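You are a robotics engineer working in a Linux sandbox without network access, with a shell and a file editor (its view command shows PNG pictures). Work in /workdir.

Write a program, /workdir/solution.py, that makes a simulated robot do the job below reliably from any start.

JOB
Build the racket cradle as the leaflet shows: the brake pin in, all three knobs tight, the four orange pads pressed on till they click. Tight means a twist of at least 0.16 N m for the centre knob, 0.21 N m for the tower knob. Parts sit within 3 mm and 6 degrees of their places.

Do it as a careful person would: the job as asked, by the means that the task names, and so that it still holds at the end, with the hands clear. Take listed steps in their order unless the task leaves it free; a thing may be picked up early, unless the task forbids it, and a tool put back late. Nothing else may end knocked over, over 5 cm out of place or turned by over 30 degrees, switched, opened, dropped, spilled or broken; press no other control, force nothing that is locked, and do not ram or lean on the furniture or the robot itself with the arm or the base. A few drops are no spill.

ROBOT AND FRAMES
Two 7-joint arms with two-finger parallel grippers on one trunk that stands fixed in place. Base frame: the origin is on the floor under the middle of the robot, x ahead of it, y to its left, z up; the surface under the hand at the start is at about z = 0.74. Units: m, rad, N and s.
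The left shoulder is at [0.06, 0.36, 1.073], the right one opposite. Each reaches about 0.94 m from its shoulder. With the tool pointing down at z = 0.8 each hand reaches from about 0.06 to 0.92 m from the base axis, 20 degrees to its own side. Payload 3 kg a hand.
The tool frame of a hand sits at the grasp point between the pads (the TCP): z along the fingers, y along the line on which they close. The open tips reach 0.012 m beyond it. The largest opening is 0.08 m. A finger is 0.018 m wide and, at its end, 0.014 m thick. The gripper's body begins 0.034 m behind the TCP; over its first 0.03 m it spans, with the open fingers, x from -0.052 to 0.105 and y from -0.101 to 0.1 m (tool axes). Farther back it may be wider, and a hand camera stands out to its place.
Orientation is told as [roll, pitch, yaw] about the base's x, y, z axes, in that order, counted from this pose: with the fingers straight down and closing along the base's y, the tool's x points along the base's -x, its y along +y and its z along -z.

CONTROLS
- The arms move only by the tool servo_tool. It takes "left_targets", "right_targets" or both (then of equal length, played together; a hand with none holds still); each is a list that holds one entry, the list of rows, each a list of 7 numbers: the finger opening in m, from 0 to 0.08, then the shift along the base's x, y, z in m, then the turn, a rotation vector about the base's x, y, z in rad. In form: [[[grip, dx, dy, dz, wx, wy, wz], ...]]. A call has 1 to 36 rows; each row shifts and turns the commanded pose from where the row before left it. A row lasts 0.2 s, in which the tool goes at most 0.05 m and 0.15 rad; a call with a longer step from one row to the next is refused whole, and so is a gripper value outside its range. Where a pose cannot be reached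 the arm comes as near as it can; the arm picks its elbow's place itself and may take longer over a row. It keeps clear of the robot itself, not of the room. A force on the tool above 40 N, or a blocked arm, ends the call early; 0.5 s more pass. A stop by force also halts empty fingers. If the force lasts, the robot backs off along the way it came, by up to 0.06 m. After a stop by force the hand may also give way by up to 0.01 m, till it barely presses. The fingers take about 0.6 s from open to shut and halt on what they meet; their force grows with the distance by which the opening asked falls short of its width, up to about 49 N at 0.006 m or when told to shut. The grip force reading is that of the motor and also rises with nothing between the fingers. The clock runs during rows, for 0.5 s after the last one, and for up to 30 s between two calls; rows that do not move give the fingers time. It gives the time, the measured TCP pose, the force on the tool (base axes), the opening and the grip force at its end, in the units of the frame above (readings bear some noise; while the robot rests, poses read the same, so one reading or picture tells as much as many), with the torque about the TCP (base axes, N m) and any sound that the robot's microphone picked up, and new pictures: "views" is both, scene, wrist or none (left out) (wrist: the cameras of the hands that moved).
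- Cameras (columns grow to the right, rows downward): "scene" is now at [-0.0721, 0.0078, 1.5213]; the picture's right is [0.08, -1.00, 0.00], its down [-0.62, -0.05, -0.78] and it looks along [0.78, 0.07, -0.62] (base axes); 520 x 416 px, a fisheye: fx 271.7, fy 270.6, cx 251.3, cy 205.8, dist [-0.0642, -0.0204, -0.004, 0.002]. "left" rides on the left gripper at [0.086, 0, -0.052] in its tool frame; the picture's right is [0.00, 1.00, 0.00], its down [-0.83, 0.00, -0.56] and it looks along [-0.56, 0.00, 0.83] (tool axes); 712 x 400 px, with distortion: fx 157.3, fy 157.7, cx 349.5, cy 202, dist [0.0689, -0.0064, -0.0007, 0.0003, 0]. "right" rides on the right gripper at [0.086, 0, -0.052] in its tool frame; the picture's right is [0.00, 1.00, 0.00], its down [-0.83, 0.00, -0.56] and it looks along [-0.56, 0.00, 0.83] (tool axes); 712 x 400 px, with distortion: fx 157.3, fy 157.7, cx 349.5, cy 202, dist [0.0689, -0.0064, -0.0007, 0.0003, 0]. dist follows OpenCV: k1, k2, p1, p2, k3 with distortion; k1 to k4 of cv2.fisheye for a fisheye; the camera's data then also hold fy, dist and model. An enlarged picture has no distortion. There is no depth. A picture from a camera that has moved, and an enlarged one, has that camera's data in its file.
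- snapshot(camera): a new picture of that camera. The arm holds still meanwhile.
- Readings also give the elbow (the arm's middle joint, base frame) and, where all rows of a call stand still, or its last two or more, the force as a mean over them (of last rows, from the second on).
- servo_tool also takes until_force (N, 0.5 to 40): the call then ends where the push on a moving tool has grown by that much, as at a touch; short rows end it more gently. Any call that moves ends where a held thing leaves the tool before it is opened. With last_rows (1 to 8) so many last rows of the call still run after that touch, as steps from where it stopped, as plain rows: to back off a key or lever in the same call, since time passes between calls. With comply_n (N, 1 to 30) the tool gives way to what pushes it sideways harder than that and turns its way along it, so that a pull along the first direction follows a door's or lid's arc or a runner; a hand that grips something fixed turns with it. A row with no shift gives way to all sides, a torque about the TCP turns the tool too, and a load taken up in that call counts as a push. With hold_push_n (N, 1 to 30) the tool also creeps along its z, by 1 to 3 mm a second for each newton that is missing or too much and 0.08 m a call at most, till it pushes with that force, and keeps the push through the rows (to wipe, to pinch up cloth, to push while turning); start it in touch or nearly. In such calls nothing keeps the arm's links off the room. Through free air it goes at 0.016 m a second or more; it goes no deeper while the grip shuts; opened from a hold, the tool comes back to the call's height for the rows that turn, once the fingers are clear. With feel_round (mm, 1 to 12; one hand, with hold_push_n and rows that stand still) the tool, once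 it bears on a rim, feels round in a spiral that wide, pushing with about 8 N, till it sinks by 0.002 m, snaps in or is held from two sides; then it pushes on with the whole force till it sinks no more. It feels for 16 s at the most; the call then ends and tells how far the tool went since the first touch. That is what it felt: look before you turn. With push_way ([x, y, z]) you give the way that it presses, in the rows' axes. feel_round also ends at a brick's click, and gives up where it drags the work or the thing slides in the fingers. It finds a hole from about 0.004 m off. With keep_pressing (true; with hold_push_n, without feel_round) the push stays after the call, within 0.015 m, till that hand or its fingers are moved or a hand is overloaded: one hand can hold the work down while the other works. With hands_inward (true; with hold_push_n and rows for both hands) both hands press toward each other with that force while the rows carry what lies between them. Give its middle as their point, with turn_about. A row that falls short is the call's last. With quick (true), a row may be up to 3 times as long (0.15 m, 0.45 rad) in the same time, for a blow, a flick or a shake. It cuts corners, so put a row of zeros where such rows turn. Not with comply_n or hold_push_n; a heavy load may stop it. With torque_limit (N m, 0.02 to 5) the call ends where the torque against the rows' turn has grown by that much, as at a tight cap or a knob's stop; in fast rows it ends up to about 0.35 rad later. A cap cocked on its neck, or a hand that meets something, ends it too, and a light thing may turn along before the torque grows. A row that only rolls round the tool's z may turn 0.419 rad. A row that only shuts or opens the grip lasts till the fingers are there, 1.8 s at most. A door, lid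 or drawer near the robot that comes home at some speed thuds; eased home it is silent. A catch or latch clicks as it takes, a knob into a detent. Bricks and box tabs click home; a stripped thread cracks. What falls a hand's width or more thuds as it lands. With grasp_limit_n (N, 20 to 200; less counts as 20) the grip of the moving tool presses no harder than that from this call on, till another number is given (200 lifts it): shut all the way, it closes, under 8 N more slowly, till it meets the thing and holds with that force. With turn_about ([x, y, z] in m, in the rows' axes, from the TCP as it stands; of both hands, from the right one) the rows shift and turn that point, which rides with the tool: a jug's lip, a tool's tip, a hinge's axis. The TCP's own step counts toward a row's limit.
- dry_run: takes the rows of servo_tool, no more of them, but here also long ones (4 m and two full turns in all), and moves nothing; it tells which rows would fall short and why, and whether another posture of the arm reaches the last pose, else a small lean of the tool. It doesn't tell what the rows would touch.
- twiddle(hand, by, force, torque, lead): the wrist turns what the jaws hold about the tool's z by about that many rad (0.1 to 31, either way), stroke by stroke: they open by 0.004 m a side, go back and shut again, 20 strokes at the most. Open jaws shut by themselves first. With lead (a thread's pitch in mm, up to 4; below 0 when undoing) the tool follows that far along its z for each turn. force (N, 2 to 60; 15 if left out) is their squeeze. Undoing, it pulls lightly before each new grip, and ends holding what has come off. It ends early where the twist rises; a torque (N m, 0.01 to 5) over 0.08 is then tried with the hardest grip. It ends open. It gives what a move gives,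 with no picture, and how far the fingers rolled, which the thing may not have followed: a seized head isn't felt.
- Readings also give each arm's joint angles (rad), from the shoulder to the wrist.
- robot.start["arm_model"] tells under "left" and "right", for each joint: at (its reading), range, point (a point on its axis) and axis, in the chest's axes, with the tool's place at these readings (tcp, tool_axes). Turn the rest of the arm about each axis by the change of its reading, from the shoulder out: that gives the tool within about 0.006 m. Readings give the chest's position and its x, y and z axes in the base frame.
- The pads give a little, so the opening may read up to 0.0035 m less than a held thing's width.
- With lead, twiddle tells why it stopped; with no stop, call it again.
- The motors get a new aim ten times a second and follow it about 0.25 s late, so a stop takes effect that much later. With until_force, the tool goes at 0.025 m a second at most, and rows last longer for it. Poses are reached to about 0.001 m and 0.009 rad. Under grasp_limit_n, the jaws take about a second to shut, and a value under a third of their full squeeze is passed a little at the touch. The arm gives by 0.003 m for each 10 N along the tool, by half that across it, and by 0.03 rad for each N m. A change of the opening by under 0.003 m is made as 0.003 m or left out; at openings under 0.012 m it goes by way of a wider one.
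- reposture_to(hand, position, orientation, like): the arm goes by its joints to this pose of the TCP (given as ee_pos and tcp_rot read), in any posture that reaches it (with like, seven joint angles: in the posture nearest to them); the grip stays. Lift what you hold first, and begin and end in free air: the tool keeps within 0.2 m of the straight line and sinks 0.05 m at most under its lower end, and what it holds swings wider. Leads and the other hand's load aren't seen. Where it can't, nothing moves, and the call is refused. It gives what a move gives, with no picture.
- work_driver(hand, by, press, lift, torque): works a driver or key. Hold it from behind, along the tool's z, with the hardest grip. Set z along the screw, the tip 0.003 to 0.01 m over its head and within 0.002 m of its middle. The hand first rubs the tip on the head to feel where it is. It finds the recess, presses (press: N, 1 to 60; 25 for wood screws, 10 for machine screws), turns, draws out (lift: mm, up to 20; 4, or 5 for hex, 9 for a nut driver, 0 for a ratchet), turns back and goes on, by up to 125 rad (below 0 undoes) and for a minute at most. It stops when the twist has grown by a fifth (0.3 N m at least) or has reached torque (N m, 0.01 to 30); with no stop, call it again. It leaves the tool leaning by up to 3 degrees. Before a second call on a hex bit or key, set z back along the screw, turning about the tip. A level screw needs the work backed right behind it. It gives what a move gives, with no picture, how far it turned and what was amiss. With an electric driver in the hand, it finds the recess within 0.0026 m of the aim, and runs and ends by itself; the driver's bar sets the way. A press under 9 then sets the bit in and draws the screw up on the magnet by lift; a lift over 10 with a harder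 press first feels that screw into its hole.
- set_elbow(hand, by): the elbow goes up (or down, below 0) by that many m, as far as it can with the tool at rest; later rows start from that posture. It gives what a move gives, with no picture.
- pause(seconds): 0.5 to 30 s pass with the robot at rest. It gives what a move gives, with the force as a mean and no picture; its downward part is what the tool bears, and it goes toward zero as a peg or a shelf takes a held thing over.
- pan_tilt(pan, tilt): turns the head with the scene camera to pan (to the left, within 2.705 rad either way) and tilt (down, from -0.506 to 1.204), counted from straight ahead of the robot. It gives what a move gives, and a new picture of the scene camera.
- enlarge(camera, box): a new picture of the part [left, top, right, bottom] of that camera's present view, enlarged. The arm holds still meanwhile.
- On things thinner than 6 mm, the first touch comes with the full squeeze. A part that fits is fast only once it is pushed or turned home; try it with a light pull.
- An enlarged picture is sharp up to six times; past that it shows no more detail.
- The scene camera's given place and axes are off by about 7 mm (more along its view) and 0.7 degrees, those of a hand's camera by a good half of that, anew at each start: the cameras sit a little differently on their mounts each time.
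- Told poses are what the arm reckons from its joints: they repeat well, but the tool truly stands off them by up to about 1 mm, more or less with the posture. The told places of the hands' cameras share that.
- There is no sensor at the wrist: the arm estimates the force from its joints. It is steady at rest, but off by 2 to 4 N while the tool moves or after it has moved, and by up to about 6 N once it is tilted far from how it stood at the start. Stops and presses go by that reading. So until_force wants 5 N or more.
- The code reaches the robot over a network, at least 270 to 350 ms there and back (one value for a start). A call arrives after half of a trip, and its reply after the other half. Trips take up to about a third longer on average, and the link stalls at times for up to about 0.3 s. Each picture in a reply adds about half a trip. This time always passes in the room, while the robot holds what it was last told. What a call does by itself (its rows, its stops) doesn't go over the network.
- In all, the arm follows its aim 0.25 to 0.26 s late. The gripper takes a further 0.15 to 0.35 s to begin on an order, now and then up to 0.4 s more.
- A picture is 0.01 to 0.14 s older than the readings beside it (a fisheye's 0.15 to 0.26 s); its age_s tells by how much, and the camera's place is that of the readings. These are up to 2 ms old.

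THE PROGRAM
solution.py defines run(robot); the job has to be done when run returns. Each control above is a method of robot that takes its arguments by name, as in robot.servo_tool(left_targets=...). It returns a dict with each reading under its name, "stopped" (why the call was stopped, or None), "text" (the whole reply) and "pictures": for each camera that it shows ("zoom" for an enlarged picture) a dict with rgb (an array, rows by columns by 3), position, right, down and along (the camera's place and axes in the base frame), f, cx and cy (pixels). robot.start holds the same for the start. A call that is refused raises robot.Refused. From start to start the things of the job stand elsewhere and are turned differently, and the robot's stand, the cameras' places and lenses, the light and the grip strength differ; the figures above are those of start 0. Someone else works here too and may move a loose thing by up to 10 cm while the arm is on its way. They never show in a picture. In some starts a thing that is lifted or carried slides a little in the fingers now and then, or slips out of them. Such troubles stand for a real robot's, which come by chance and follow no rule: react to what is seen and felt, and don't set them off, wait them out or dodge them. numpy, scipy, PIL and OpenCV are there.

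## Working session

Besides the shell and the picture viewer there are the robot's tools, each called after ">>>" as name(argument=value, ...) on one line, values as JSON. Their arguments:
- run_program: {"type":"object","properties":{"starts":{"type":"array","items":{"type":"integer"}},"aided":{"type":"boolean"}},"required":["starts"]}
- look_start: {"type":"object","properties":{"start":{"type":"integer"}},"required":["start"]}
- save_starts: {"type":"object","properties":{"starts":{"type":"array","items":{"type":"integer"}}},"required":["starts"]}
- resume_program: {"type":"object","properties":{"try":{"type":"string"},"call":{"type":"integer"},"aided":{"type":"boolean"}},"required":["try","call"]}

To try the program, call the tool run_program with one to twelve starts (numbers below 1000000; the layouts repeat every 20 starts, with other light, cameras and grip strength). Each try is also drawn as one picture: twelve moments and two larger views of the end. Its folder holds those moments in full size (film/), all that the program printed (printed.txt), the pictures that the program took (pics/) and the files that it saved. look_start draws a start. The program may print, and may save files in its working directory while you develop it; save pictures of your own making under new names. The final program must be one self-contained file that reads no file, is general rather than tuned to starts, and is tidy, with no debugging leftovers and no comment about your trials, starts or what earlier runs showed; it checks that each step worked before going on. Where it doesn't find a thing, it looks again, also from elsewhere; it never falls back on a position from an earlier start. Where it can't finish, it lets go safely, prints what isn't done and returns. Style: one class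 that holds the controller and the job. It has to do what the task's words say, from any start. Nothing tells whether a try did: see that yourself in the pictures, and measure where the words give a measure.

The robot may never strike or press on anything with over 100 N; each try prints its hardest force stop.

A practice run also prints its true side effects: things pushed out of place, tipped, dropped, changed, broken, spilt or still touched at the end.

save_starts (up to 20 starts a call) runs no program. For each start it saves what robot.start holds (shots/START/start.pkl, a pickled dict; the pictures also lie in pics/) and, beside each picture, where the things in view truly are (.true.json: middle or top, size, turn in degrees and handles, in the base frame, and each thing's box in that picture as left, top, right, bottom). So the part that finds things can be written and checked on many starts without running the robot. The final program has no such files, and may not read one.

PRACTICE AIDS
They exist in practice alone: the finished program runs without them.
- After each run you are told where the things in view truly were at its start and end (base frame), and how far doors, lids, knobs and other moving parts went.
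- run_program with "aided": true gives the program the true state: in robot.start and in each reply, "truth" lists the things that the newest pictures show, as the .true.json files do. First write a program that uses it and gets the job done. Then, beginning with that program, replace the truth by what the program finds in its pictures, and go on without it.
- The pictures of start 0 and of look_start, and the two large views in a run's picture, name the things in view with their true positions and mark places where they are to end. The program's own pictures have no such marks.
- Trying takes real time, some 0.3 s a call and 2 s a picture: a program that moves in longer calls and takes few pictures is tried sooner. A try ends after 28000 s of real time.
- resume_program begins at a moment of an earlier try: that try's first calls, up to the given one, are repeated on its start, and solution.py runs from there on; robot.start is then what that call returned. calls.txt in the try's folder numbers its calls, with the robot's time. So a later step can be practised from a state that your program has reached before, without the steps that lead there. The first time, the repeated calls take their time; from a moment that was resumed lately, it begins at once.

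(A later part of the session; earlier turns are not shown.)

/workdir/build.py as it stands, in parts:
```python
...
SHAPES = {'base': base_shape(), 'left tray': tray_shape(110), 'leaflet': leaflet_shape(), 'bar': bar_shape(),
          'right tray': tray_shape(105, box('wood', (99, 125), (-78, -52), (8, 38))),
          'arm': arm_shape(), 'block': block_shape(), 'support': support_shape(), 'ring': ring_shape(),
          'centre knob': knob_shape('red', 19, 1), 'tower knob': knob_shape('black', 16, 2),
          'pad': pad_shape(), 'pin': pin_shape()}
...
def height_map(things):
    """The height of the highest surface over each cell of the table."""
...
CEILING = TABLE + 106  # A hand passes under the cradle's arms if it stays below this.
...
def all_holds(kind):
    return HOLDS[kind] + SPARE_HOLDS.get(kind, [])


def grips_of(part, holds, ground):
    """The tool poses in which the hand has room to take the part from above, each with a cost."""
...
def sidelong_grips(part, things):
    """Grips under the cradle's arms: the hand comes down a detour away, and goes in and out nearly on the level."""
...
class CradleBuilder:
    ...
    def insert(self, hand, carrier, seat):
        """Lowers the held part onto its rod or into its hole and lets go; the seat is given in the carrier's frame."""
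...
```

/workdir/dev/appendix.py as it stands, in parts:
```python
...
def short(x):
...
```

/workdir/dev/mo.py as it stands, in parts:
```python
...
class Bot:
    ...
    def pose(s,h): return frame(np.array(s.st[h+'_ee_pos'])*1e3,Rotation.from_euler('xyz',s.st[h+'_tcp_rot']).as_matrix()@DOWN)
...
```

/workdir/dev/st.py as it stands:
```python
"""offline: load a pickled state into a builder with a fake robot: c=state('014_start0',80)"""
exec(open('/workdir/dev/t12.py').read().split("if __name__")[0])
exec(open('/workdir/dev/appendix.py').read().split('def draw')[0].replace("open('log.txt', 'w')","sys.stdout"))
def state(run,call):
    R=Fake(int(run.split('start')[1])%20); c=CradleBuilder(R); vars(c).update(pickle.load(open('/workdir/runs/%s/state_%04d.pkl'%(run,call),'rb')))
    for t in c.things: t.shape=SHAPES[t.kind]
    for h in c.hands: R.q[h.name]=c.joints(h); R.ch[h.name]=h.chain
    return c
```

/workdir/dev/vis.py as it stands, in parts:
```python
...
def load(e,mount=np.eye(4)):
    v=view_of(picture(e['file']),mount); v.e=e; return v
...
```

```bash
cd /workdir; sed -n 520,992p src/f_job.py
```

```text
                        found += [(cost + plan.cost + 0.2 * rank + 0.3 * len(tips), plan)
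                                  for cost in [onward(there)] if cost < BLOCKED]
                        break
                if len(found) > 5:
                    break
            if found:
                return min(found, key=lambda option: option[0])[1]
        return None

    def cost_of(self, part, seats, others):
        plan = self.plan(part, seats, FITS[part.kind].slack, others)
        return plan.cost if plan else BLOCKED

    def access(self, part):
        """The cost of taking a loose part past the fixtures and the cradle, as that will stand when the part is due."""
        cradle, last = list(self.cradle), max(index for index, step in enumerate(STEPS) if step[0] == part.kind)
        for kind, carrier, seat in STEPS[len(cradle):last]:
            cradle.append(thing_of(kind, cradle[carrier].pose @ seat))
        return self.cost_of(part, part.pose[None], cradle + [thing for thing in self.things if thing.kind in FIXTURES])

    def hindrances(self, part):
        """The loose parts that leave the hand less room to take this one, the worst first."""
        def grips_without(*gone):
            others = self.without(part, *gone)
            return len(self.in_reach(grips_of(part, all_holds(part.kind), height_map(others)) or sidelong_grips(part, others)))

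        near = [thing for thing in self.loose() if thing is not part and thing.kind != 'bar'
                and norm(centre(thing) - centre(part)) < thing.shape.radius + part.shape.radius + 110]
        gains = [grips_without(thing) - grips_without(*(other for other in near if other is not thing)) for thing in near]
        least = grips_without() - grips_without(*near)
        return [near[index] for index in np.argsort(gains)[::-1] if gains[index] > least]

    def haul(self, bar, seats):
        """A plan that slides the bar by a pair of its rods to where it can be taken by its middle, or None."""
        others, found = self.without(bar), []
        ground = self.ground(8, height_map(others))
        grips = grips_of(bar, ROD_HOLDS, height_map(others))
        for x, y, turn in itertools.product(range(-15, -136, -20), (0, 25, -25, 50, -50), (0, 0.12, -0.12, 0.25, -0.25)):
            place = shifted(turned(bar.pose, turn * UP, centre(bar)), (x, y, 0))
            if all(overlap(ground, apply(pose, bar.shape.skin)) < 1 for pose in poses_between(bar.pose, place, 10, 0.05)):
                plan = self.plan(bar, place[None], 1, grips=grips)
                onward = self.cost_of(copied(bar, pose=place), seats, others) if plan else BLOCKED
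                if onward < BLOCKED:
                    found.append((0.5 * plan.cost + onward + np.hypot(x, y) / 150 + abs(turn), plan))
        return min(found, key=lambda option: option[0])[1] if found else None

    # Handling

    def grip(self, part, plan):
        """Grips the part as planned, after a last look at it from between the fingers."""
        hand, grip = plan.hand, plan.grip
        hand.opening = grip.opening
        entry = shifted(grip.tool, grip.detour)
        self.travel(hand, shifted(entry, max(55, 10 + overlap(self.ground(6), apply(entry, hand_points(grip.opening)))) * UP))
        view, others, seen = self.picture(hand, centre(part), part.shape.radius + 15), self.without(part), copied(part)
        slide(view, seen, 6, others)
        refine([view], seen, [2, 2, 0.5, 0.001, 0.001, 0.001], reaches_for(view, seen, 1.5), others)
        found = agreement(view, seen, others) > 0.25
        if not found and shown_share(view, seen, others) > 0.3:
            part.score, self.lost_at = 0.0, centre(part)
            raise RuntimeError(f'the {part.kind} has moved')
        correction = (centre(seen) - centre(part)) * (1, 1, 0) * found
        goal, entry, part.pose = (shifted(pose, correction) for pose in (grip.tool, entry, part.pose))
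        met = self.feel_down(hand, shifted(entry, 10 * UP), step=5) > 2.5 or self.feel_down(hand, entry, step=2.5) > 2.5
        if grip.detour.any() and not met:
            hand.entry = entry
            met = self.play(hand, poses_between(self.tool(hand), goal, 4), until_force=7)['stopped']
        if met:
            self.lift(hand, 50)
            raise RuntimeError(f'the fingers met something on their way to the {part.kind}')
        self.jaws(hand, 0, grasp_limit_n=20 if part.kind in SOFT else 200)
        if not -(8 if part.kind in SOFT else 5.5) < self.width(hand) - grip.width < 2.5:
            self.jaws(hand, grip.opening)
            self.lift(hand, 50)
            raise RuntimeError(f'the fingers missed the {part.kind}')
        grasp = inverse(self.tool(hand)) @ part.pose
        line = grasp[:3, :3] @ part.pose[:3, :3].T @ goal[:3, 1]
        grasp = turned(grasp, swing(line, Y), apply(grasp, grip.point))
        hand.grasp = shifted(grasp, -apply(grasp, grip.point)[1] * Y)
        hand.held, hand.held_width, hand.room = part, self.width(hand), grip.opening
        self.things, hand.source = others, part.pose

    def take(self, part, plan):
        self.grip(part, plan)
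        self.gauge_grasp(plan.hand)
        if not self.draw_up(plan.hand, 15):
            self.let_go(plan.hand)
            raise RuntimeError(f'the {part.kind} is caught')

    def drag(self, part, plan):
        """Slides the part over the table to its planned place."""
        hand, motion = plan.hand, plan.seat @ inverse(part.pose)
        self.grip(part, plan)
        poses = poses_between(self.tool(hand), motion @ self.tool(hand), 4, 0.02)
        self.play(hand, [shifted(pose, UP) for pose in poses], until_force=20)
        self.let_go(hand)

    def gauge_grasp(self, hand):
        """Measures the part just gripped; as its height is still known, this also tells how the camera misjudges depth."""
        expected, hand.bias = apply(hand.grasp, hand.held.shape.middle), np.zeros(3)
        self.measure_grasp(hand)
        seen, axes = apply(hand.grasp, hand.held.shape.middle), self.tool(hand)[:3, :3]
        way = unit(seen - hand.camera[:3, 3])
        weighted = axes @ way / np.square([0.7, 0.7, 0.35])
        hand.bias = way * np.clip(weighted @ axes @ (seen - expected) / (weighted @ axes @ way + 0.1), -4, 4)
        hand.grasp = shifted(hand.grasp, -hand.bias)

    def let_go(self, hand, away=45):
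        """Opens the fingers and lifts them clear; the part is taken to stay where it was held."""
        part, hand.held = hand.held, None
        part.pose = self.tool(hand) @ hand.grasp
        self.things.append(part)
        self.jaws(hand, hand.room)
        self.lift(hand, away)
        return part

    def measure_grasp(self, hand):
        """Finds how the part sits in the fingers now; it may have slid or swung about the line between the pads."""
        part, tool = hand.held, self.tool(hand)
        view = self.picture(hand, apply(tool @ hand.grasp, part.shape.middle), min(part.shape.radius + 8, 110))
        view.screens = view.screens[:1]
        trials = [(0, 0, 0, 0)] + [(0.06, x, z, turn) for x, z, turn in
                                   [(0, 4, 0), (0, 8, 0), (4, 0, 0), (-4, 0, 0), (0, -4, 0), (0, 0, 0.12), (0, 0, -0.12),
                                    (0, 0, 0.3), (0, 0, -0.3)]]
        before, across = shifted(hand.grasp, hand.bias), 0.02 if part.kind in SOFT else 0.5
        best, best_score = tool @ before, 0.3
        for handicap, x, z, turn in trials:
            trial = copied(part, pose=tool @ shifted(turned(before, turn * Y, np.zeros(3)), (x, 0, z)), carrier=hand)
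            doubt = [3, across, 3, 0.02, 0.1, 0.02] if handicap else [2, across, 2, 0.01, 0.03, 0.02]
            refine([view], trial, doubt, reaches_for(view, trial, 2.5 if handicap else 1.5), axes=tool[:3, :3])
            score = agreement(view, trial, []) - handicap
            if score > best_score:
                best, best_score = trial.pose, score
            if best_score > 0.62:
                break
        hand.grasp = shifted(inverse(tool) @ best, -hand.bias)

    def put_down(self, part, plan):
        """Takes the part to a place on the table."""
        hand = plan.hand
        self.take(part, plan)
        self.travel(hand, shifted(plan.seat @ inverse(hand.grasp), 30 * UP))
        self.measure_grasp(hand)
        self.set_down(hand, shifted(plan.seat, plan.early * UP))

    def set_down(self, hand, pose):
        goal = pose @ inverse(hand.grasp)
        floor = overlap(self.ground(2), apply(goal, hand_points(hand.room, hand.held_width)))
        self.feel_down(hand, shifted(goal, max(8, floor + 1) * UP), step=5)
        self.feel_down(hand, shifted(goal, max(-1, floor + 0.5) * UP), force=6, step=1.5)
        self.let_go(hand)

    def carry_along(self, thing, pose):
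        """Gives a thing of the cradle a new pose, and moves all that sits on it."""
        for other in self.things:
            if other.carrier is thing:
                self.carry_along(other, pose @ inverse(thing.pose) @ other.pose)
        thing.pose = pose

    def track(self, view, thing, doubt):
        """Measures a thing of the cradle anew, if the view bears it out."""
        others, trials = self.without(thing), []
        height, tilt = (0.1, 0.003) if thing.kind == 'arm' else (0.02, 2e-4)
        for turn in (0, 0.04, -0.04, 0.08, -0.08, 0.13, -0.13) if doubt > 3 else (0,):
            trial = copied(thing, pose=turned(thing.pose, turn * UP, centre(thing)))
            if doubt > 3:
                slide(view, trial, 2 * doubt, others)
            refine([view], trial, [doubt, doubt, height, tilt, tilt, doubt / 120], reaches_for(view, trial, doubt + 1), others)
            trials.append((agreement(view, trial, others) - 0.2 * abs(turn), trial.pose))
        score, pose = max(trials, key=lambda trial: trial[0])
        if score > 0.35:
            self.carry_along(thing, pose)
        return score > 0.35

    def find_cradle(self, hand):
        """Measures the base and the bar on it from above; if they have been moved, finds them again."""
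        for offset in ((-40, 0, 260), (-70, 0, 390), (-50, 190, 300), (-50, -190, 300)):
            view = self.look(hand, centre(self.base), np.array(offset), 0.85 * offset[2])
            if not self.track(view, self.base, 6):
                found = detect(view, 'base', self.loose(), self.bounds, 0.3)
                if not found:
                    continue
                self.carry_along(self.base, found[0].pose)
            for bar in self.of('bar'):
                if bar.carrier:
                    self.track(view, bar, 5)
            return
        raise LookupError('the base is not to be seen')

    def insert(self, hand, carrier, seat):
        """Lowers the held part onto its rod or into its hole and lets go; the seat is given in the carrier's frame."""
        fit = FITS[hand.held.kind]

        def above(height):
            return shifted(carrier.pose @ seat @ inverse(hand.grasp), height * UP)

        def height():
            return self.tool(hand)[2, 3] - above(0)[2, 3]

        for _ in range(4):
            self.aim_at(hand, carrier, apply(carrier.pose @ seat, np.zeros(3)) + fit.entry * UP, above(fit.entry + 25))
            self.travel(hand, above(fit.entry + 22))
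            self.measure_grasp(hand)
            end = max(fit.short - 1, 1 + overlap(self.ground(2), apply(above(0), hand_points(hand.room, hand.held_width))))
            if end > fit.on or not self.reaches(hand, above(end), self.ground(2)):
                raise RuntimeError(f'the {hand.held.kind} has slid too far in the fingers')
            self.move(hand, above(fit.entry + 14), step=6)
            self.feel_down(hand, above(fit.entry + 5), step=3)
            self.feel_down(hand, above(end), step=2)
            if height() > fit.on:
                self.play(hand, [self.tool(hand)] * 2, hold_push_n=8, feel_round=4, push_way=[0, 0, -1])
                if max(fit.on, end + 3) < height() < fit.entry - 3:
                    self.feel_down(hand, shifted(self.tool(hand), (end - height()) * UP), force=10, step=2)
            if height() < fit.on + 1 or not self.draw_up(hand, fit.entry + 12 - height()):
                part = self.let_go(hand, 20 if is_round(hand.held.kind) else 35)
                part.carrier, part.seat = carrier, seat
                return part
        raise RuntimeError(f'the {hand.held.kind} does not go on')

    def aim_at(self, hand, carrier, point, hover):
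        """Measures the carrier with the hand as it will stand over the point, but drawn aside so that the point shows."""
        ground, points = self.ground(10), self.outline_points(hand)
        back, aside = unit(cross(hover[:3, 1], UP)), unit(hover[:3, 1] * (1, 1, 0))
        screens = [Record(shape=hand_shape(self.width(hand)), pose=np.eye(4)), copied(hand.held, pose=hand.grasp)]
        options = []
        for by, side, up in itertools.product((65, 30, 0, -40), (0, -45, 45, -90, 90), (15, 60)):
            pose = shifted(hover, by * back + side * aside + up * UP)
            pose = shifted(pose, np.clip(10 + overlap(ground, apply(pose, points)), 0, 100) * UP)
            view = Record(**vars(hand.lens), pose=pose @ hand.camera,
                          screens=[copied(screen, pose=pose @ screen.pose) for screen in screens])
            shown = apply(carrier.pose, visible_edges(view, carrier, self.things)[:, :3])
            way = unit(point - view.pose[:3, 3])
            worth = np.exp(-norm(shown - point) / 40).sum() * (way @ view.pose[:3, 2] > 0.78) * way[2] ** 2
            options.append((-worth / (1 + norm((pose - hover)[:3, 3]) / 150), pose))
        pose = next((pose for _, pose in sorted(options, key=lambda option: option[0])
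                     if self.reaches(hand, pose, ground)), hover)
        for _ in range(2):
            self.travel(hand, pose)
            before = carrier.pose
            if self.track(self.picture(hand, point - 15 * UP, 110 if carrier is self.base else 60), carrier, 2):
                return
            self.find_cradle(hand)
            change = carrier.pose @ inverse(before)
            pose, point = change @ pose, apply(change, point)

    def height_over(self, part):
        """Looks at a part on its rod and tells how far it stands above its seat; None if it isn't there.

        A part that seems to stand high is also seen from the other side.
        """
        hand, seat, heights = self.busy or self.hand_near(centre(part)), part.carrier.pose @ part.seat, []
        others, entry, middle = self.without(part), FITS[part.kind].entry, apply(seat, part.shape.middle)
        outward = unit((seat[:3, 3] - centre(self.base) - (1, 0, 0)) * (1, 1, 0))
        tips, tilt = ((0, -0.05, -0.1), 0.04) if part.kind in TIPPING else ((0,), 0.02)
        for side in (cross(UP, outward), -cross(UP, outward), outward):
            view = self.look(hand, middle, 130 * UP + 85 * side, max(part.shape.radius + 25, 60))
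            self.track(view, part.carrier, 2)
            seat = part.carrier.pose @ part.seat
            trials = [copied(part, pose=shifted(turned(seat, tip * seat[:3, 1], middle * (1, 1, 0) + seat[2, 3] * UP), up * UP))
                      for tip in tips for up in np.arange(0, entry + 4, 2.0)]
            trials.sort(key=lambda trial: -edge_support(view, trial, others, 2.0)[0])
            for trial in trials[:3]:
                refine([view], trial, [0.8, 0.8, 3, tilt, tilt, 0.3 if is_round(part.kind) else 0.06],
                       reaches_for(view, trial, 2.5), others)
            best = max(trials[:3], key=lambda trial: rate([view], trial, others))
            if best.score > SURE and norm((best.pose - seat)[:2, 3]) < 3:
                heights.append(centre(best)[2] - middle[2])
                part.pose = shifted(best.pose, (max(0, np.mean(heights)) - heights[-1]) * UP)
                if len(heights) == 2 or heights[0] < FITS[part.kind].short + 2:
                    break
        return np.mean(heights) if heights else None

    def from_above(self, point, opening, sweep=(0,), line=np.zeros(3)):
        """A hand and an upright pose at a point in which it has room, also when turned by the angles of the sweep.

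        The fingers close along the line, if one is given and room allows.
        """
        options = []
        for hand in self.hands:
            ground, roomy, outer = self.ground(2), self.ground(6), hand_points(opening)
            for yaw in np.arange(24) * np.pi / 12:
                tools = np.array([frame(point, tool_axes(yaw + angle)) for angle in sweep])
                points = np.vstack([apply(tool, outer) for tool in tools])
                rise = max(0, overlap(ground, points) + 1)
                cost = rise + max(0, overlap(roomy, points)) / 20 + self.effort(hand, tools).max()
                options.append((cost + 2 * abs(tools[0, :3, 0] @ line) + (hand is not self.busy), rise, hand, tools, ground))
        for cost, rise, hand, tools, ground in sorted(options, key=lambda option: option[0]):
            if cost < 20 and all(self.reaches(hand, tool, ground) for tool in tools):
                return hand, shifted(tools[0], rise * UP)
        raise RuntimeError('no hand has room there')

    def press(self, top, opening, force):
        """Presses on the top of a part with the fingertips."""
        hand, tool = self.from_above(top + 14 * UP, opening)
        hand.opening = opening
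        self.travel(hand, shifted(tool, (35 if opening else 12) * UP))
        self.feel_down(hand, shifted(tool, UP), step=4)
        self.feel_down(hand, shifted(tool, -20 * UP), force=force, step=1)
        self.lift(hand, 40)

    def tighten(self, knob, height):
        """Runs a knob down its thread, in strokes that keep the fingers clear of its neighbours; tells whether it got tight.

        Where the cradle gives way, the hand circles round the knob in a stroke; the next one begins on that circle's middle.
        """
        opening, across = 2 * knob.shape.corners[:, 0].max() + 15, knob.carrier.pose[:3, 1] * (knob.carrier is not self.base)
        hand, tool = self.from_above(apply(knob.pose, (0, 0, 16)) - height * UP, opening, np.linspace(0, -STROKE, 5), across)
        hand.opening, chord = opening, (np.eye(3) - rot(0, 0, -STROKE))[:2, :2]
        self.travel(hand, shifted(tool, (height + 25) * UP))
        if any(self.feel_down(hand, shifted(tool, (height + up) * UP), step=step) > 4 for up, step in ((10, 4), (0, 2.5))):
            self.lift(hand, 25)
            return False
        for count in range(1, 36):
            start = self.tool(hand)
            text = self.call('twiddle', hand=hand.name, by=STROKE, force=25, torque=TIGHT, lead=PITCH)['text']
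            hand.opening = max(opening, self.width(hand))
            if 'torque asked for' in text or 'hold nothing' in text:
                break
            miss = np.r_[np.linalg.solve(chord, (self.tool(hand) - start)[:2, 3]) + (start - tool)[:2, 3], 0]
            tool = shifted(tool, unit(miss) * np.clip(norm(miss) - 1.2, 0, 5))
            goal = shifted(tool, max(0, height - count * PITCH * STROKE / (2 * np.pi)) * UP)
            if self.play(hand, poses_between(self.tool(hand), goal), until_force=9)['stopped']:
                break
        self.jaws(hand, opening)
        self.lift(hand, 25)
        return 'torque asked for' in text

    # The job

    def fetch(self, kind, carrier, seat):
        """Gets a part of the kind into a hand, held so that it can go to its seat."""
        slack, short = FITS[kind].slack, FITS[kind].short
        for _ in range(8):
            seats = shifted(carrier.pose @ seat, short * UP) @ likenesses(kind)
            self.search(kind)
            parts = [part for part in self.loose(kind) if part.score > SURE]
            parts = [part for part in parts if norm(centre(part) - seats[0, :3, 3]) < part.shape.radius + 25] or parts
            plans = [self.plan(part, seats, slack) for part in parts]
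            index = min(range(len(parts)), key=lambda i: plans[i].cost if plans[i] else BLOCKED + lean(parts[i].pose))
            part = self.inspect(plans[index].hand if plans[index] else self.hand_near(centre(parts[index])), parts[index])
            plan = self.plan(part, seats, slack)
            if plan:
                self.take(part, plan)
                return plan
            self.rearrange(part, seats)
        raise RuntimeError(f'the {kind} could not be brought to hand')

    def rearrange(self, part, seats):
        """Brings a part that can't go straight to its seat to a better place, or else puts a neighbour out of its way."""
        def onward(there):
            cost = 2 * self.cost_of(there, seats, self.without(part))
            return min(cost, 12) if lean(there.pose) < lean(part.pose) - 0.8 else cost

        if plan := self.stopover(part, onward):
            self.put_down(part, plan)
        elif plan := part.kind == 'bar' and self.haul(part, seats):
            self.drag(part, plan)
        elif not any(self.put_aside(thing, centre(part)) for thing in (*self.hindrances(part), part)):
            raise RuntimeError(f'no way is found to take the {part.kind}')

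    def put_aside(self, part, shunned):
        """Moves a loose part away from a point, to where it can be taken later; tells whether there was a way to."""
        plan = self.stopover(part, self.access, shunned)
        if plan:
            part = self.inspect(plan.hand, part)
            plan = self.stopover(part, self.access, shunned)
        if plan:
            self.put_down(part, plan)
        return bool(plan)

    def clear_site(self):
        """Moves those loose parts aside that the cradle would shut in as it grows."""
        for part in self.loose():
            near = norm(centre(part) - centre(self.base)) < 320 + part.shape.radius
            if near and part.kind != 'bar' and part.score > SURE and self.access(part) > 2.5:
                now = self.cost_of(part, part.pose[None], self.without(*self.loose()))
                if now < self.access(part) - 1:
                    self.put_aside(part, centre(self.base))

    def mount(self, kind, carrier, upright):
        """Puts a part on its seat, given in the frame of the thing that carries it, and makes sure that it sits."""
        part = None
        self.left.barred, self.right.barred = [], []
        for _ in range(8):
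            try:
                if not (part and part.carrier):
                    self.clear_site()
                    plan, self.clicks = self.fetch(kind, carrier, upright), 0
                    part = self.insert(plan.hand, carrier, inverse(carrier.pose) @ shifted(plan.seat, -FITS[kind].short * UP))
                return self.secure(part, upright)
            except RuntimeError as setback:
                print(f'{kind}: {setback}; trying again')
                self.recover()
        raise LookupError(f'the {kind} could not be put on')

    def secure(self, part, upright):
        """Checks that a part sits on its seat, and presses or screws it home as its kind needs."""
        kind, tight = part.kind, False
        for attempt in range(6):
            height = self.height_over(part)
            if height is None:
                self.find_cradle(self.busy)
                height = self.height_over(part)
            if height is None:
                part.carrier, self.lost_at, self.things = None, centre(part), self.without(part)
                raise RuntimeError(f'the {kind} is not on its seat')
            fast = tight if kind in KNOBS else self.clicks > 0 or kind != 'pad'
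            if fast and height < (3 if kind in TIPPING else 2.2 + 0.4 * attempt):
                return part
            if height > FITS[kind].entry - 3 or attempt == 5:
                break
            if kind in KNOBS:
                tight = self.tighten(part, max(height, 0))
                self.flatten(part)
                self.find_cradle(self.busy)
            else:
                point, opening = PRESSES[kind]
                top = apply(part.carrier.pose @ upright, point) + height * UP
                self.press(top, opening, min(39, 27 + 6 * attempt if kind == 'pad' else 12 + 5 * attempt))
        if height < 4.5:
            self.doubts.append(f'a {kind} is on, but was not felt or heard to go home')
            return part
        part.carrier, part.score = None, 1.0
        raise RuntimeError(f'the {kind} is stuck above its seat')

    def flatten(self, knob):
        """Notes that what lies under a tightened knob lies flat."""
        for thing in self.things:
            if thing.kind in TIPPING and thing.carrier and norm((thing.pose - knob.pose)[:2, 3]) < 10:
                thing.pose = thing.carrier.pose @ thing.seat

    def recover(self):
        """Puts what a hand still holds back where it was taken, or else on a free spot."""
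        for hand in self.hands:
            part = hand.held
            if not part:
                continue
            ground = self.ground(2)
            places = [hand.source] + [place for pose in (hand.source, self.tool(hand) @ hand.grasp)
                                      for place in self.free_places(part, pose[:3, :3])]
            for place in places:
                tool = shifted(place @ inverse(hand.grasp), 6 * UP)
                if (hand.held and apply(place, part.shape.corners)[:, 2].min() < TABLE + 16
                        and overlap(ground, apply(tool, self.outline_points(hand))) < 0 and self.reaches(hand, tool, ground)):
                    try:
                        self.travel(hand, shifted(tool, 35 * UP))
                        self.set_down(hand, place)
                    except RuntimeError as setback:
                        print(f'{part.kind}: {setback}')
            if hand.held:
                self.feel_down(hand, frame(self.tool(hand)[:3, 3] * (1, 1, 0) + TABLE * UP, self.tool(hand)[:3, :3]))
                self.let_go(hand)

    def build(self):
        try:
            self.survey()
            self.find_cradle(self.busy)
            for kind, carrier, seat in STEPS[len(self.cradle):]:
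                self.cradle.append(self.mount(kind, self.cradle[carrier], seat))
        except (LookupError, RuntimeError, self.robot.Refused) as trouble:
            print(f'Stopped: {trouble}. Not done: {", ".join(step[0] for step in STEPS[max(1, len(self.cradle)):])}.')
            self.recover()
        try:
            if self.busy:
                self.park(self.busy)
        except RuntimeError as setback:
            print(f'The hand could not be drawn back: {setback}')
        if len(self.cradle) == len(STEPS):
            print(f'Not done: {"; ".join(self.doubts)}.' if self.doubts else 'The cradle is built.')


def run(robot):
    CradleBuilder(robot).build()
```

```bash
cd /workdir; cat dev/dbg.py; cat dev/appendix.py; cat dev/mk.py; ls /tmp/halt_*
```

```text
"""dbg.py layout seed : runs the sim till the first 'no way' and pickles the builder; draws the map"""
exec(open('/workdir/dev/sim.py').read().split("if __name__")[0])
class Halt(Exception): pass
def halt(layout,seed):
    c=make(layout,seed); old=Sim.rearrange
    def re(s,part,seats):
        try: return old(s,part,seats)
        except RuntimeError as e:
            if 'no way is' in str(e): c.part,c.seats=part,seats; raise Halt()
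            raise
    Sim.rearrange=re
    try: c.build()
    except Halt: pass
    Sim.rearrange=old
    return c
def topview(c,at,half=200,sc=2):
    H=height_map(c.things); im=cv2.cvtColor(np.clip((H-740)*2.5+40,0,255).astype(np.uint8),cv2.COLOR_GRAY2BGR)
    i,j=((at[:2]-MAP_CORNER)/CELL).astype(int); cv2.circle(im,(int(j),int(i)),1,(0,0,255),-1); h=int(half/CELL)
    return cv2.resize(np.ascontiguousarray(im[i-h:i+h,j-h:j+h][::-1,::-1]),None,fx=sc,fy=sc,interpolation=cv2.INTER_NEAREST)
def explain(c):
    p=c.part; print(short(p),'seat',short(c.seats[0]))
    G=grips_of(p,HOLDS[p.kind],height_map(c.without(p))); g=c.ground(5,height_map(c.without(p)))
    print(' grips',len(G),'in reach',[sum(c.effort(h,x.tool)<BLOCKED for x in G) for h in c.hands],'room',[sum(c.effort(h,x.tool)<BLOCKED and c.reaches(h,x.tool,g) for x in G) for h in c.hands])
    print(' hindrances',[short(t) for t in c.hindrances(p)])
if __name__=='__main__':
    ims=[]
    for a in sys.argv[1:]:
        c=halt(*map(int,a.split('/')))
        if not hasattr(c,'part'): print(a,'no halt'); continue
        print(a,end=" "); explain(c); ims.append(topview(c,centre(c.part)))
        pickle.dump((c.things,c.things.index(c.part) if 0 else [t is c.part for t in c.things].index(True),c.seats),open('/tmp/halt_%s.pkl'%a.replace('/','_'),'wb'))
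    ims+=[ims[0]*0]*(-len(ims)%3 if len(ims)>3 else 0)
    cv2.imwrite('/tmp/a.png',np.vstack([np.hstack(ims[i:i+3]) for i in range(0,len(ims),3)]))


# ---- development appendix (not part of the final program)
import functools, os, pickle, time, traceback
STOP_AFTER = None
LOG = open('log.txt', 'w')
DEPTH = [0]


def say(*a):
    print('  ' * DEPTH[0] + ' '.join(str(x) for x in a), file=LOG, flush=True)


def ps(T):
    R = T[:3, :3]
    return '(%.1f %.1f %.1f | yaw %.1f lean %.1f)' % (*T[:3, 3], np.degrees(np.arctan2(R[1, 0], R[0, 0])), np.degrees(lean(T)))


def ts(T):
    R = T[:3, :3]
    return '(%.1f %.1f %.1f | yaw %.1f slant %.1f)' % (*T[:3, 3], np.degrees(np.arctan2(-R[0, 1], R[1, 1])), np.degrees(slant(T)))


def short(x):
    if isinstance(x, Record):
        if hasattr(x, 'chain'): return x.name
        if hasattr(x, 'kind'): return '%s%s s%.2f' % (x.kind, ps(x.pose), getattr(x, 'score', 0))
        if hasattr(x, 'grip'): return 'plan[%s c%.2f take%s w%d o%d early%.1f seat%s]' % (x.hand.name, x.cost, ts(x.grip.tool), x.grip.width, x.grip.opening, x.early, ps(x.seat))
        return 'rec'
    if isinstance(x, np.ndarray):
        return (ts(x) if x[2, 2] < -0.3 else ps(x)) if x.shape == (4, 4) else str(np.round(x, 1).tolist()) if x.size < 7 else 'arr%s' % (x.shape,)
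    if isinstance(x, (float, np.floating)): return '%.2f' % x
    if isinstance(x, (list, tuple)): return '[' + ', '.join(short(y) for y in x[:5]) + ']'
    if callable(x): return 'fn'
    return str(x)


def draw(v, things, scale=1):
    im = np.ascontiguousarray((255 * (v.rgb / 255) ** .75).astype(np.uint8)[:, :, ::-1])
    for t in things:
        E = visible_edges(v, t, things)
        if not len(E): continue
        m = match_edges(v, t.pose, E, 2)
        for u, w, d in zip(m.pixels, m.weight, m.miss):
            cv2.circle(im, tuple(int(x) for x in u * 16), 14, (255, 255, 0) if w > .2 and abs(d) < 1.2 else (255, 0, 255), -1, cv2.LINE_AA, 4)
    return im


class Dev(CradleBuilder):
    count = 0
    pending = None
    usual = set('clock|chest position|chest axes|head pan, tilt'.split('|')) | {a + b for a in ('left_', 'right_') for b in 'ee_pos|tcp_rot|force|torque|gripper_width|grip_force|joint angles|elbow'.split('|')}
    shots = []

    def __init__(self, robot):
        if robot.start['clock'] > 1:
            self.robot, self.readings = robot, dict(robot.start)
        else:
            super().__init__(robot)

    def flush(self):
        if self.pending:
            v, tag = self.pending
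            held = [copied(h.held, pose=v.screens[0].pose @ h.grasp) for h in self.hands if h.held and h.name == v.hand]
            rec = dict(n=v.n, tag=tag, hand=v.hand, mount=inverse(v.told) @ v.pose, tool=v.screens[0].pose, width=v.width, tint=v.tint, call=v.call, truth=v.truth,
                       things=[(t.kind, t.pose.copy(), t.score, bool(t.carrier)) for t in self.things], held=[(t.kind, t.pose) for t in held], bounds=self.bounds)
            self.shots.append(rec)
            pickle.dump(self.shots, open('shots.pkl', 'wb'))
            self.pending = None

    def call(self, control, **a):
        self.flush()
        Dev.count += 1
        try:
            r = super().call(control, **a)
        except Exception as e:
            say('#%d' % Dev.count, control, 'REFUSED', e)
            raise
        self.last = r
        if control != 'enlarge':
            n = a.get('hand') or ('left' if 'left_targets' in a else 'right')
            h = self.left if n == 'left' else self.right
            rows = a.get(n + '_targets', [[]])[0]
            opts = {k: v for k, v in a.items() if not k.endswith('targets') and k not in ('hand', 'like', 'position', 'orientation')}
            extra = [l for l in r['text'].split('\n') if l.strip() and (l.split(':')[0] not in self.usual) and not l.startswith(('truth', 'stopped')) and 'joints allow' not in l and 'mean force' not in l and 'stops so far' not in l]
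            say('#%d t%.0f' % (Dev.count, r['clock']), control[:7], n[0], len(rows), opts or '', ts(self.tool(h)), 'w%.1f' % self.width(h),
                'F%s' % np.round(r[n + '_force']).astype(int).tolist(), 'Tz%.2f' % r[n + '_torque'][2], 'q3 %.2f ey%.0f' % (r[n + '_joint angles'][2], r[n + '_elbow'][1] * 1000), (r['stopped'] or '').replace('the force on the tool changed by as much as was asked', 'TOUCH').split('; the commanded')[0], ' | '.join(extra)[:400])
        return r

    def picture(self, hand, *a, **k):
        v = super().picture(hand, *a, **k)
        v.n, v.hand, v.width, v.tint, v.call, v.truth = len(self.shots), hand.name, self.width(hand), hand.tint, Dev.count, self.last.get('truth')
        tag = '/'.join(f.name for f in traceback.extract_stack() if f.name not in ('wrapped', 'picture', 'run', 'build', 'look', 'mount') and 'solution' in f.filename)
        self.pending = v, tag
        say('#%d picture %d' % (Dev.count, v.n), tag)
        if v.truth:
            now = {(t['name'].split()[-1], tuple(np.round(np.array(t['centre']) * 1000).astype(int).tolist()), int(t['yaw']), int(t['tilt'])) for t in v.truth if 'centre' in t}
            if getattr(Dev, 'truths', None) and now - Dev.truths: say('TRUE', '; '.join('%s %s y%d t%d' % t for t in now - Dev.truths))
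            Dev.truths = getattr(Dev, 'truths', set()) | now
        return v

    def mount(self, kind, *a, **k):
        self.flush()
        n = sum(bool(t.carrier) for t in self.things)
        state = {k: v for k, v in vars(self).items() if k not in ('robot', 'last', 'pending')}
        state['readings'] = {k: v for k, v in self.readings.items() if k not in ('pictures', 'truth')}
        pickle.dump(state, open('state_%04d.pkl' % Dev.count, 'wb'))
        say('=== STEP', n, kind, 'resume at call', Dev.count, 'cpu %.0f' % time.process_time())
        if STOP_AFTER is not None and n >= STOP_AFTER:
            raise LookupError('dev stop')
        return super().mount(kind, *a, **k)

    def survey(self):
        if self.robot.start['clock'] > 1:
            import glob
            def miss(f):
                r = pickle.load(open(f, 'rb'))['readings']
                return sum(np.abs(np.subtract(r[k], self.robot.start[k])).sum() for k in ('left_joint angles', 'right_joint angles')) + abs(r['clock'] - self.robot.start['clock']) / 1000
            RESUME = min(glob.glob('/workdir/runs/*_%s/state_*.pkl' % os.getcwd().split('_')[-1])[::-1], key=miss)
            say('resumed from', RESUME, miss(RESUME))
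            vars(self).update(pickle.load(open(RESUME, 'rb')))
            self.readings.update(self.robot.start)
            Dev.count = int(RESUME[-8:-4])
            for t in self.things: t.shape = SHAPES[t.kind]
            for h in self.hands: h.bias = getattr(h, 'bias', np.zeros(3))
            self.clicks = 0
            for t in self.things:
                if t.kind in TIPPING and t.carrier and getattr(t, 'seat', None) is None:
                    x = np.sign(apply(inverse(t.carrier.pose), t.pose[:3, 3])[0])
                    t.seat = frame((160 * x, 0, 62 if t.kind == 'arm' else 72), rot(0, 0, 0 if x > 0 else np.pi))
            for t in self.of('tower knob'):
                if t.carrier: self.flatten(t)
            return
        super().survey()
        for h in self.hands: say('mount', h.name, np.round(h.mount[:3, 3], 2), np.round(rotvec(h.mount[:3, :3]) * 1000, 1), h.tint)
        say('bounds', self.bounds.round().tolist())
        for t in self.things: say('  found', short(t))


def traced(name):
    f = getattr(Dev, name)

    @functools.wraps(f)
    def wrapped(self, *a, **k):
        say('>', name, *[short(x) for x in a])
        DEPTH[0] += 1
        t = time.process_time()
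        try:
            r = f(self, *a, **k)
        except Exception as e:
            say('!', type(e).__name__, e)
            raise
        finally:
            DEPTH[0] -= 1
        after = [short(x) for x in a if isinstance(x, Record) and hasattr(x, 'kind')] if name in AFTER else []
        if name == 'measure_grasp': after = [ps(self.tool(a[0]) @ a[0].grasp), 'in tool', np.round(a[0].grasp[:3, 3], 2), np.round(np.degrees(rotvec(a[0].grasp[:3, :3] @ FINGERS_DOWN)), 1)]
        if name == 'gauge_grasp': after = ['bias', np.round(a[0].bias, 2), 'in tool', np.round(a[0].grasp[:3, 3], 2)]
        if r is not None or after or time.process_time() - t > 1:
            say('<', name, '' if r is None else short(r), *after, 'cpu %.1f' % (time.process_time() - t) if time.process_time() - t > 1 else '')
        return r
    setattr(Dev, name, wrapped)


AFTER = ('inspect', 'track', 'height_over', 'take')
QUIET = set('arrive draw_up check_hold has_room reaches legs route swing_to call tool joints width play move feel_down lift jaws ground posture_for outline_points routes picture hand_near of loose without effort new_hand carry_along steps build travel look flush survey free_spots'.split())
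for _name in [n for n in dir(CradleBuilder) if not n.startswith('_') and n not in QUIET and callable(getattr(CradleBuilder, n)) and not isinstance(vars(CradleBuilder).get(n), staticmethod)]:
    traced(_name)


def run(robot):
    dev = Dev(robot)
    try:
        dev.build()
    except Exception:
        say(traceback.format_exc())
        print(traceback.format_exc()[-700:])
    dev.flush()
    for t in dev.things: say('  end', short(t))
    import resource
    print('calls', Dev.count, 'clock %.0f' % dev.readings['clock'], 'cpu %.0f' % time.process_time(), 'MB', resource.getrusage(0).ru_maxrss // 1000)
"""mk.py [final] [resume=path] [stop=n] : builds solution.py from src"""
import sys,glob,subprocess
code=''.join(open(f).read() for f in sorted(glob.glob('/workdir/src/*.py')))
open('/workdir/build.py','w').write(code)
a=dict(x.split('=') if '=' in x else (x,1) for x in sys.argv[1:])
if 'final' not in a:
    app=open('/workdir/dev/appendix.py').read()
    if 'resume' in a: app=app.replace('RESUME = None','RESUME = %r'%('/workdir/runs/'+a['resume']))
    if 'stop' in a: app=app.replace('STOP_AFTER = None','STOP_AFTER = '+a['stop'])
    code+=app
    if 'extra' in a: code+=open('/workdir/dev/'+a['extra']).read()
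compile(code,'solution.py','exec')
open('/workdir/solution.py','w').write(code)
print('built',len(code.split('\n')),'lines',a)
/tmp/halt_11_0.pkl
/tmp/halt_12_2.pkl
/tmp/halt_13_0.pkl
/tmp/halt_13_4.pkl
/tmp/halt_14_0.pkl
/tmp/halt_14_4.pkl
/tmp/halt_16_0.pkl
/tmp/halt_16_2.pkl
/tmp/halt_3_2.pkl
/tmp/halt_4_6.pkl
/tmp/halt_6_2.pkl
/tmp/halt_7_6.pkl
/tmp/halt_9_0.pkl
/tmp/halt_9_2.pkl
```

```bash
cd /workdir; export OMP_NUM_THREADS=1 OPENBLAS_NUM_THREADS=1; python dev/mk.py; cat > /tmp/sl.py <<'E'
import sys,pickle
sys.path.insert(0,'/workdir/dev')
exec(open('/workdir/dev/sim.py').read().split("if __name__")[0])
for a in sys.argv[1:]:
    things,i,seats=pickle.load(open('/tmp/halt_%s.pkl'%a,'rb'))
    for t in things: t.shape=SHAPES[t.kind]
    part=things[i]; others=[t for t in things if t is not part]
    over=[t for t in others if t.carrier and t.pose[2,3]>CEILING]
    print(a,short(part),'overhangs',[(t.kind,round(t.pose[2,3])) for t in over], 'base',short([t for t in things if t.kind=='base'][0]))
    low=height_map([t for t in others if not any(t is o for o in over)])
    G=grips_of(part,all_holds(part.kind),low); print(' low grips',len(G),'sidelong',len(sidelong_grips(part,others)))
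E
python /tmp/sl.py 3_2 6_2 9_2 12_2 7_6; python dev/dbg.py 3/2 6/2 9/2 12/2 7/6
```

```text
built 2258 lines {}
3_2 pad(789.5 273.8 740.1 | yaw 149.6 lean 0.3) s0.80 overhangs [('arm', 851), ('arm', 851), ('support', 861), ('support', 861), ('tower knob', 873), ('tower knob', 873), ('pad', 892), ('pad', 892), ('pad', 892)] base base(669.9 172.5 740.0 | yaw -93.2 lean 0.0) s0.62
 low grips 148 sidelong 2
6_2 pad(469.3 -5.3 752.1 | yaw -170.1 lean 90.1) s0.80 overhangs [('arm', 851), ('arm', 851), ('support', 861), ('support', 861), ('tower knob', 873), ('tower knob', 873), ('pad', 892), ('pad', 892), ('pad', 892)] base base(481.0 205.8 740.0 | yaw -108.0 lean 0.0) s0.58
 low grips 2 sidelong 0
9_2 tower knob(563.4 -126.5 748.0 | yaw 22.2 lean 0.3) s0.80 overhangs [('arm', 851), ('arm', 851), ('support', 861), ('support', 861), ('tower knob', 873)] base base(518.3 30.2 740.0 | yaw -90.5 lean 0.0) s0.68
 low grips 2 sidelong 0
12_2 support(638.3 135.2 779.4 | yaw 27.1 lean 144.4) s0.80 overhangs [('arm', 851), ('arm', 851), ('support', 861)] base base(623.5 70.2 740.0 | yaw 26.3 lean 0.0) s0.61
 low grips 0 sidelong 0
7_6 tower knob(640.1 -32.9 779.5 | yaw 77.6 lean 179.8) s0.80 overhangs [('arm', 851), ('arm', 851), ('support', 861), ('support', 861), ('tower knob', 873)] base base(565.8 22.3 740.0 | yaw -67.9 lean 0.0) s0.65
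 low grips 16 sidelong 0
pad: dev slip; trying again
3/2 pad(789.5 273.8 740.1 | yaw 149.6 lean 0.3) s0.80 seat (753.0 74.1 894.6 | yaw -93.2 lean 0.0)
 grips 0 in reach [0, 0] room [0, 0]
 hindrances []
pad: dev slip; trying again
6/2 pad(469.3 -5.3 752.1 | yaw -170.1 lean 90.1) s0.80 seat (536.2 89.4 894.6 | yaw -108.0 lean 0.0)
 grips 0 in reach [0, 0] room [0, 0]
 hindrances []
block: dev slip; trying again
9/2 tower knob(563.4 -126.5 748.0 | yaw 22.2 lean 0.3) s0.80 seat (516.9 -129.8 880.0 | yaw -90.5 lean 0.0)
 grips 0 in reach [0, 0] room [0, 0]
 hindrances []
support: dev slip; trying again
12/2 support(638.3 135.2 779.4 | yaw 27.1 lean 144.4) s0.80 seat (766.9 141.1 861.0 | yaw 26.3 lean 0.0)
 grips 0 in reach [0, 0] room [0, 0]
 hindrances []
tower knob: dev slip; trying again
7/6 tower knob(640.1 -32.9 779.5 | yaw 77.6 lean 179.8) s0.80 seat (626.0 -125.9 880.0 | yaw -67.9 lean 0.0)
 grips 0 in reach [0, 0] room [0, 0]
 hindrances []
```

```bash
cd /workdir; tail -qn1 runs/023_start*/printed.txt; free -m; nproc; du -sh runs; df -h /workdir | tail -1; sed -i "s/QUIET = set('arrive /QUIET = set('viewpoint access cost_of in_reach free_places withdraw arrive /" dev/appendix.py; grep -n "^QUIET" dev/appendix.py
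```

```text
calls 683 clock 1762 cpu 42 MB 195
calls 621 clock 1812 cpu 39 MB 194
calls 1100 clock 2702 cpu 72 MB 192
calls 486 clock 942 cpu 62 MB 192
calls 770 clock 1881 cpu 75 MB 193
calls 307 clock 746 cpu 32 MB 193
calls 633 clock 1679 cpu 39 MB 194
calls 632 clock 1692 cpu 40 MB 193
               total        used        free      shared  buff/cache   available
Mem:            3984         368        3325          13         520        3615
Swap:              0           0           0
2
1.5G	runs
/dev/vda        252G  3.1G   79G   4% /
165:QUIET = set('viewpoint access cost_of in_reach free_places withdraw arrive draw_up check_hold has_room reaches legs route swing_to call tool joints width play move feel_down lift jaws ground posture_for outline_points routes picture hand_near of loose without effort new_hand carry_along steps build travel look flush survey free_spots'.split())
```

View /tmp/a.png

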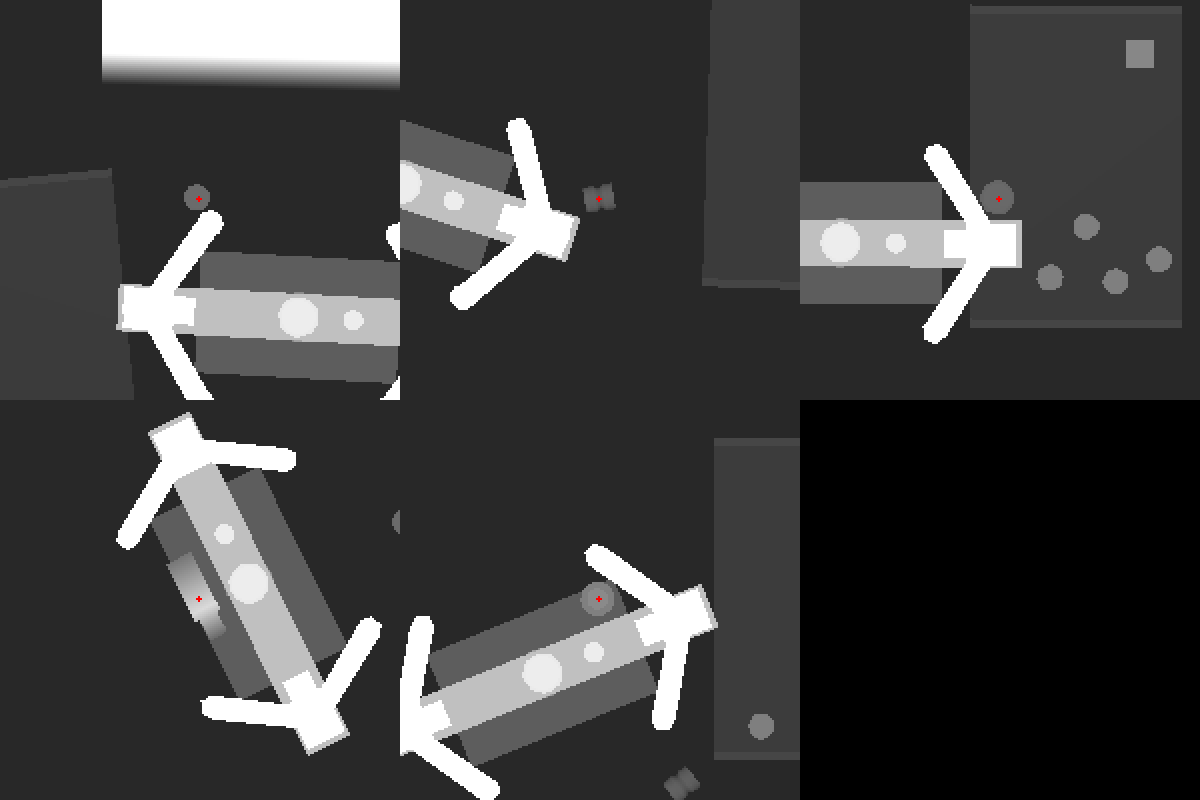

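```bash
cd /workdir; python dev/mk.py
```

```text
built 2258 lines {}
```

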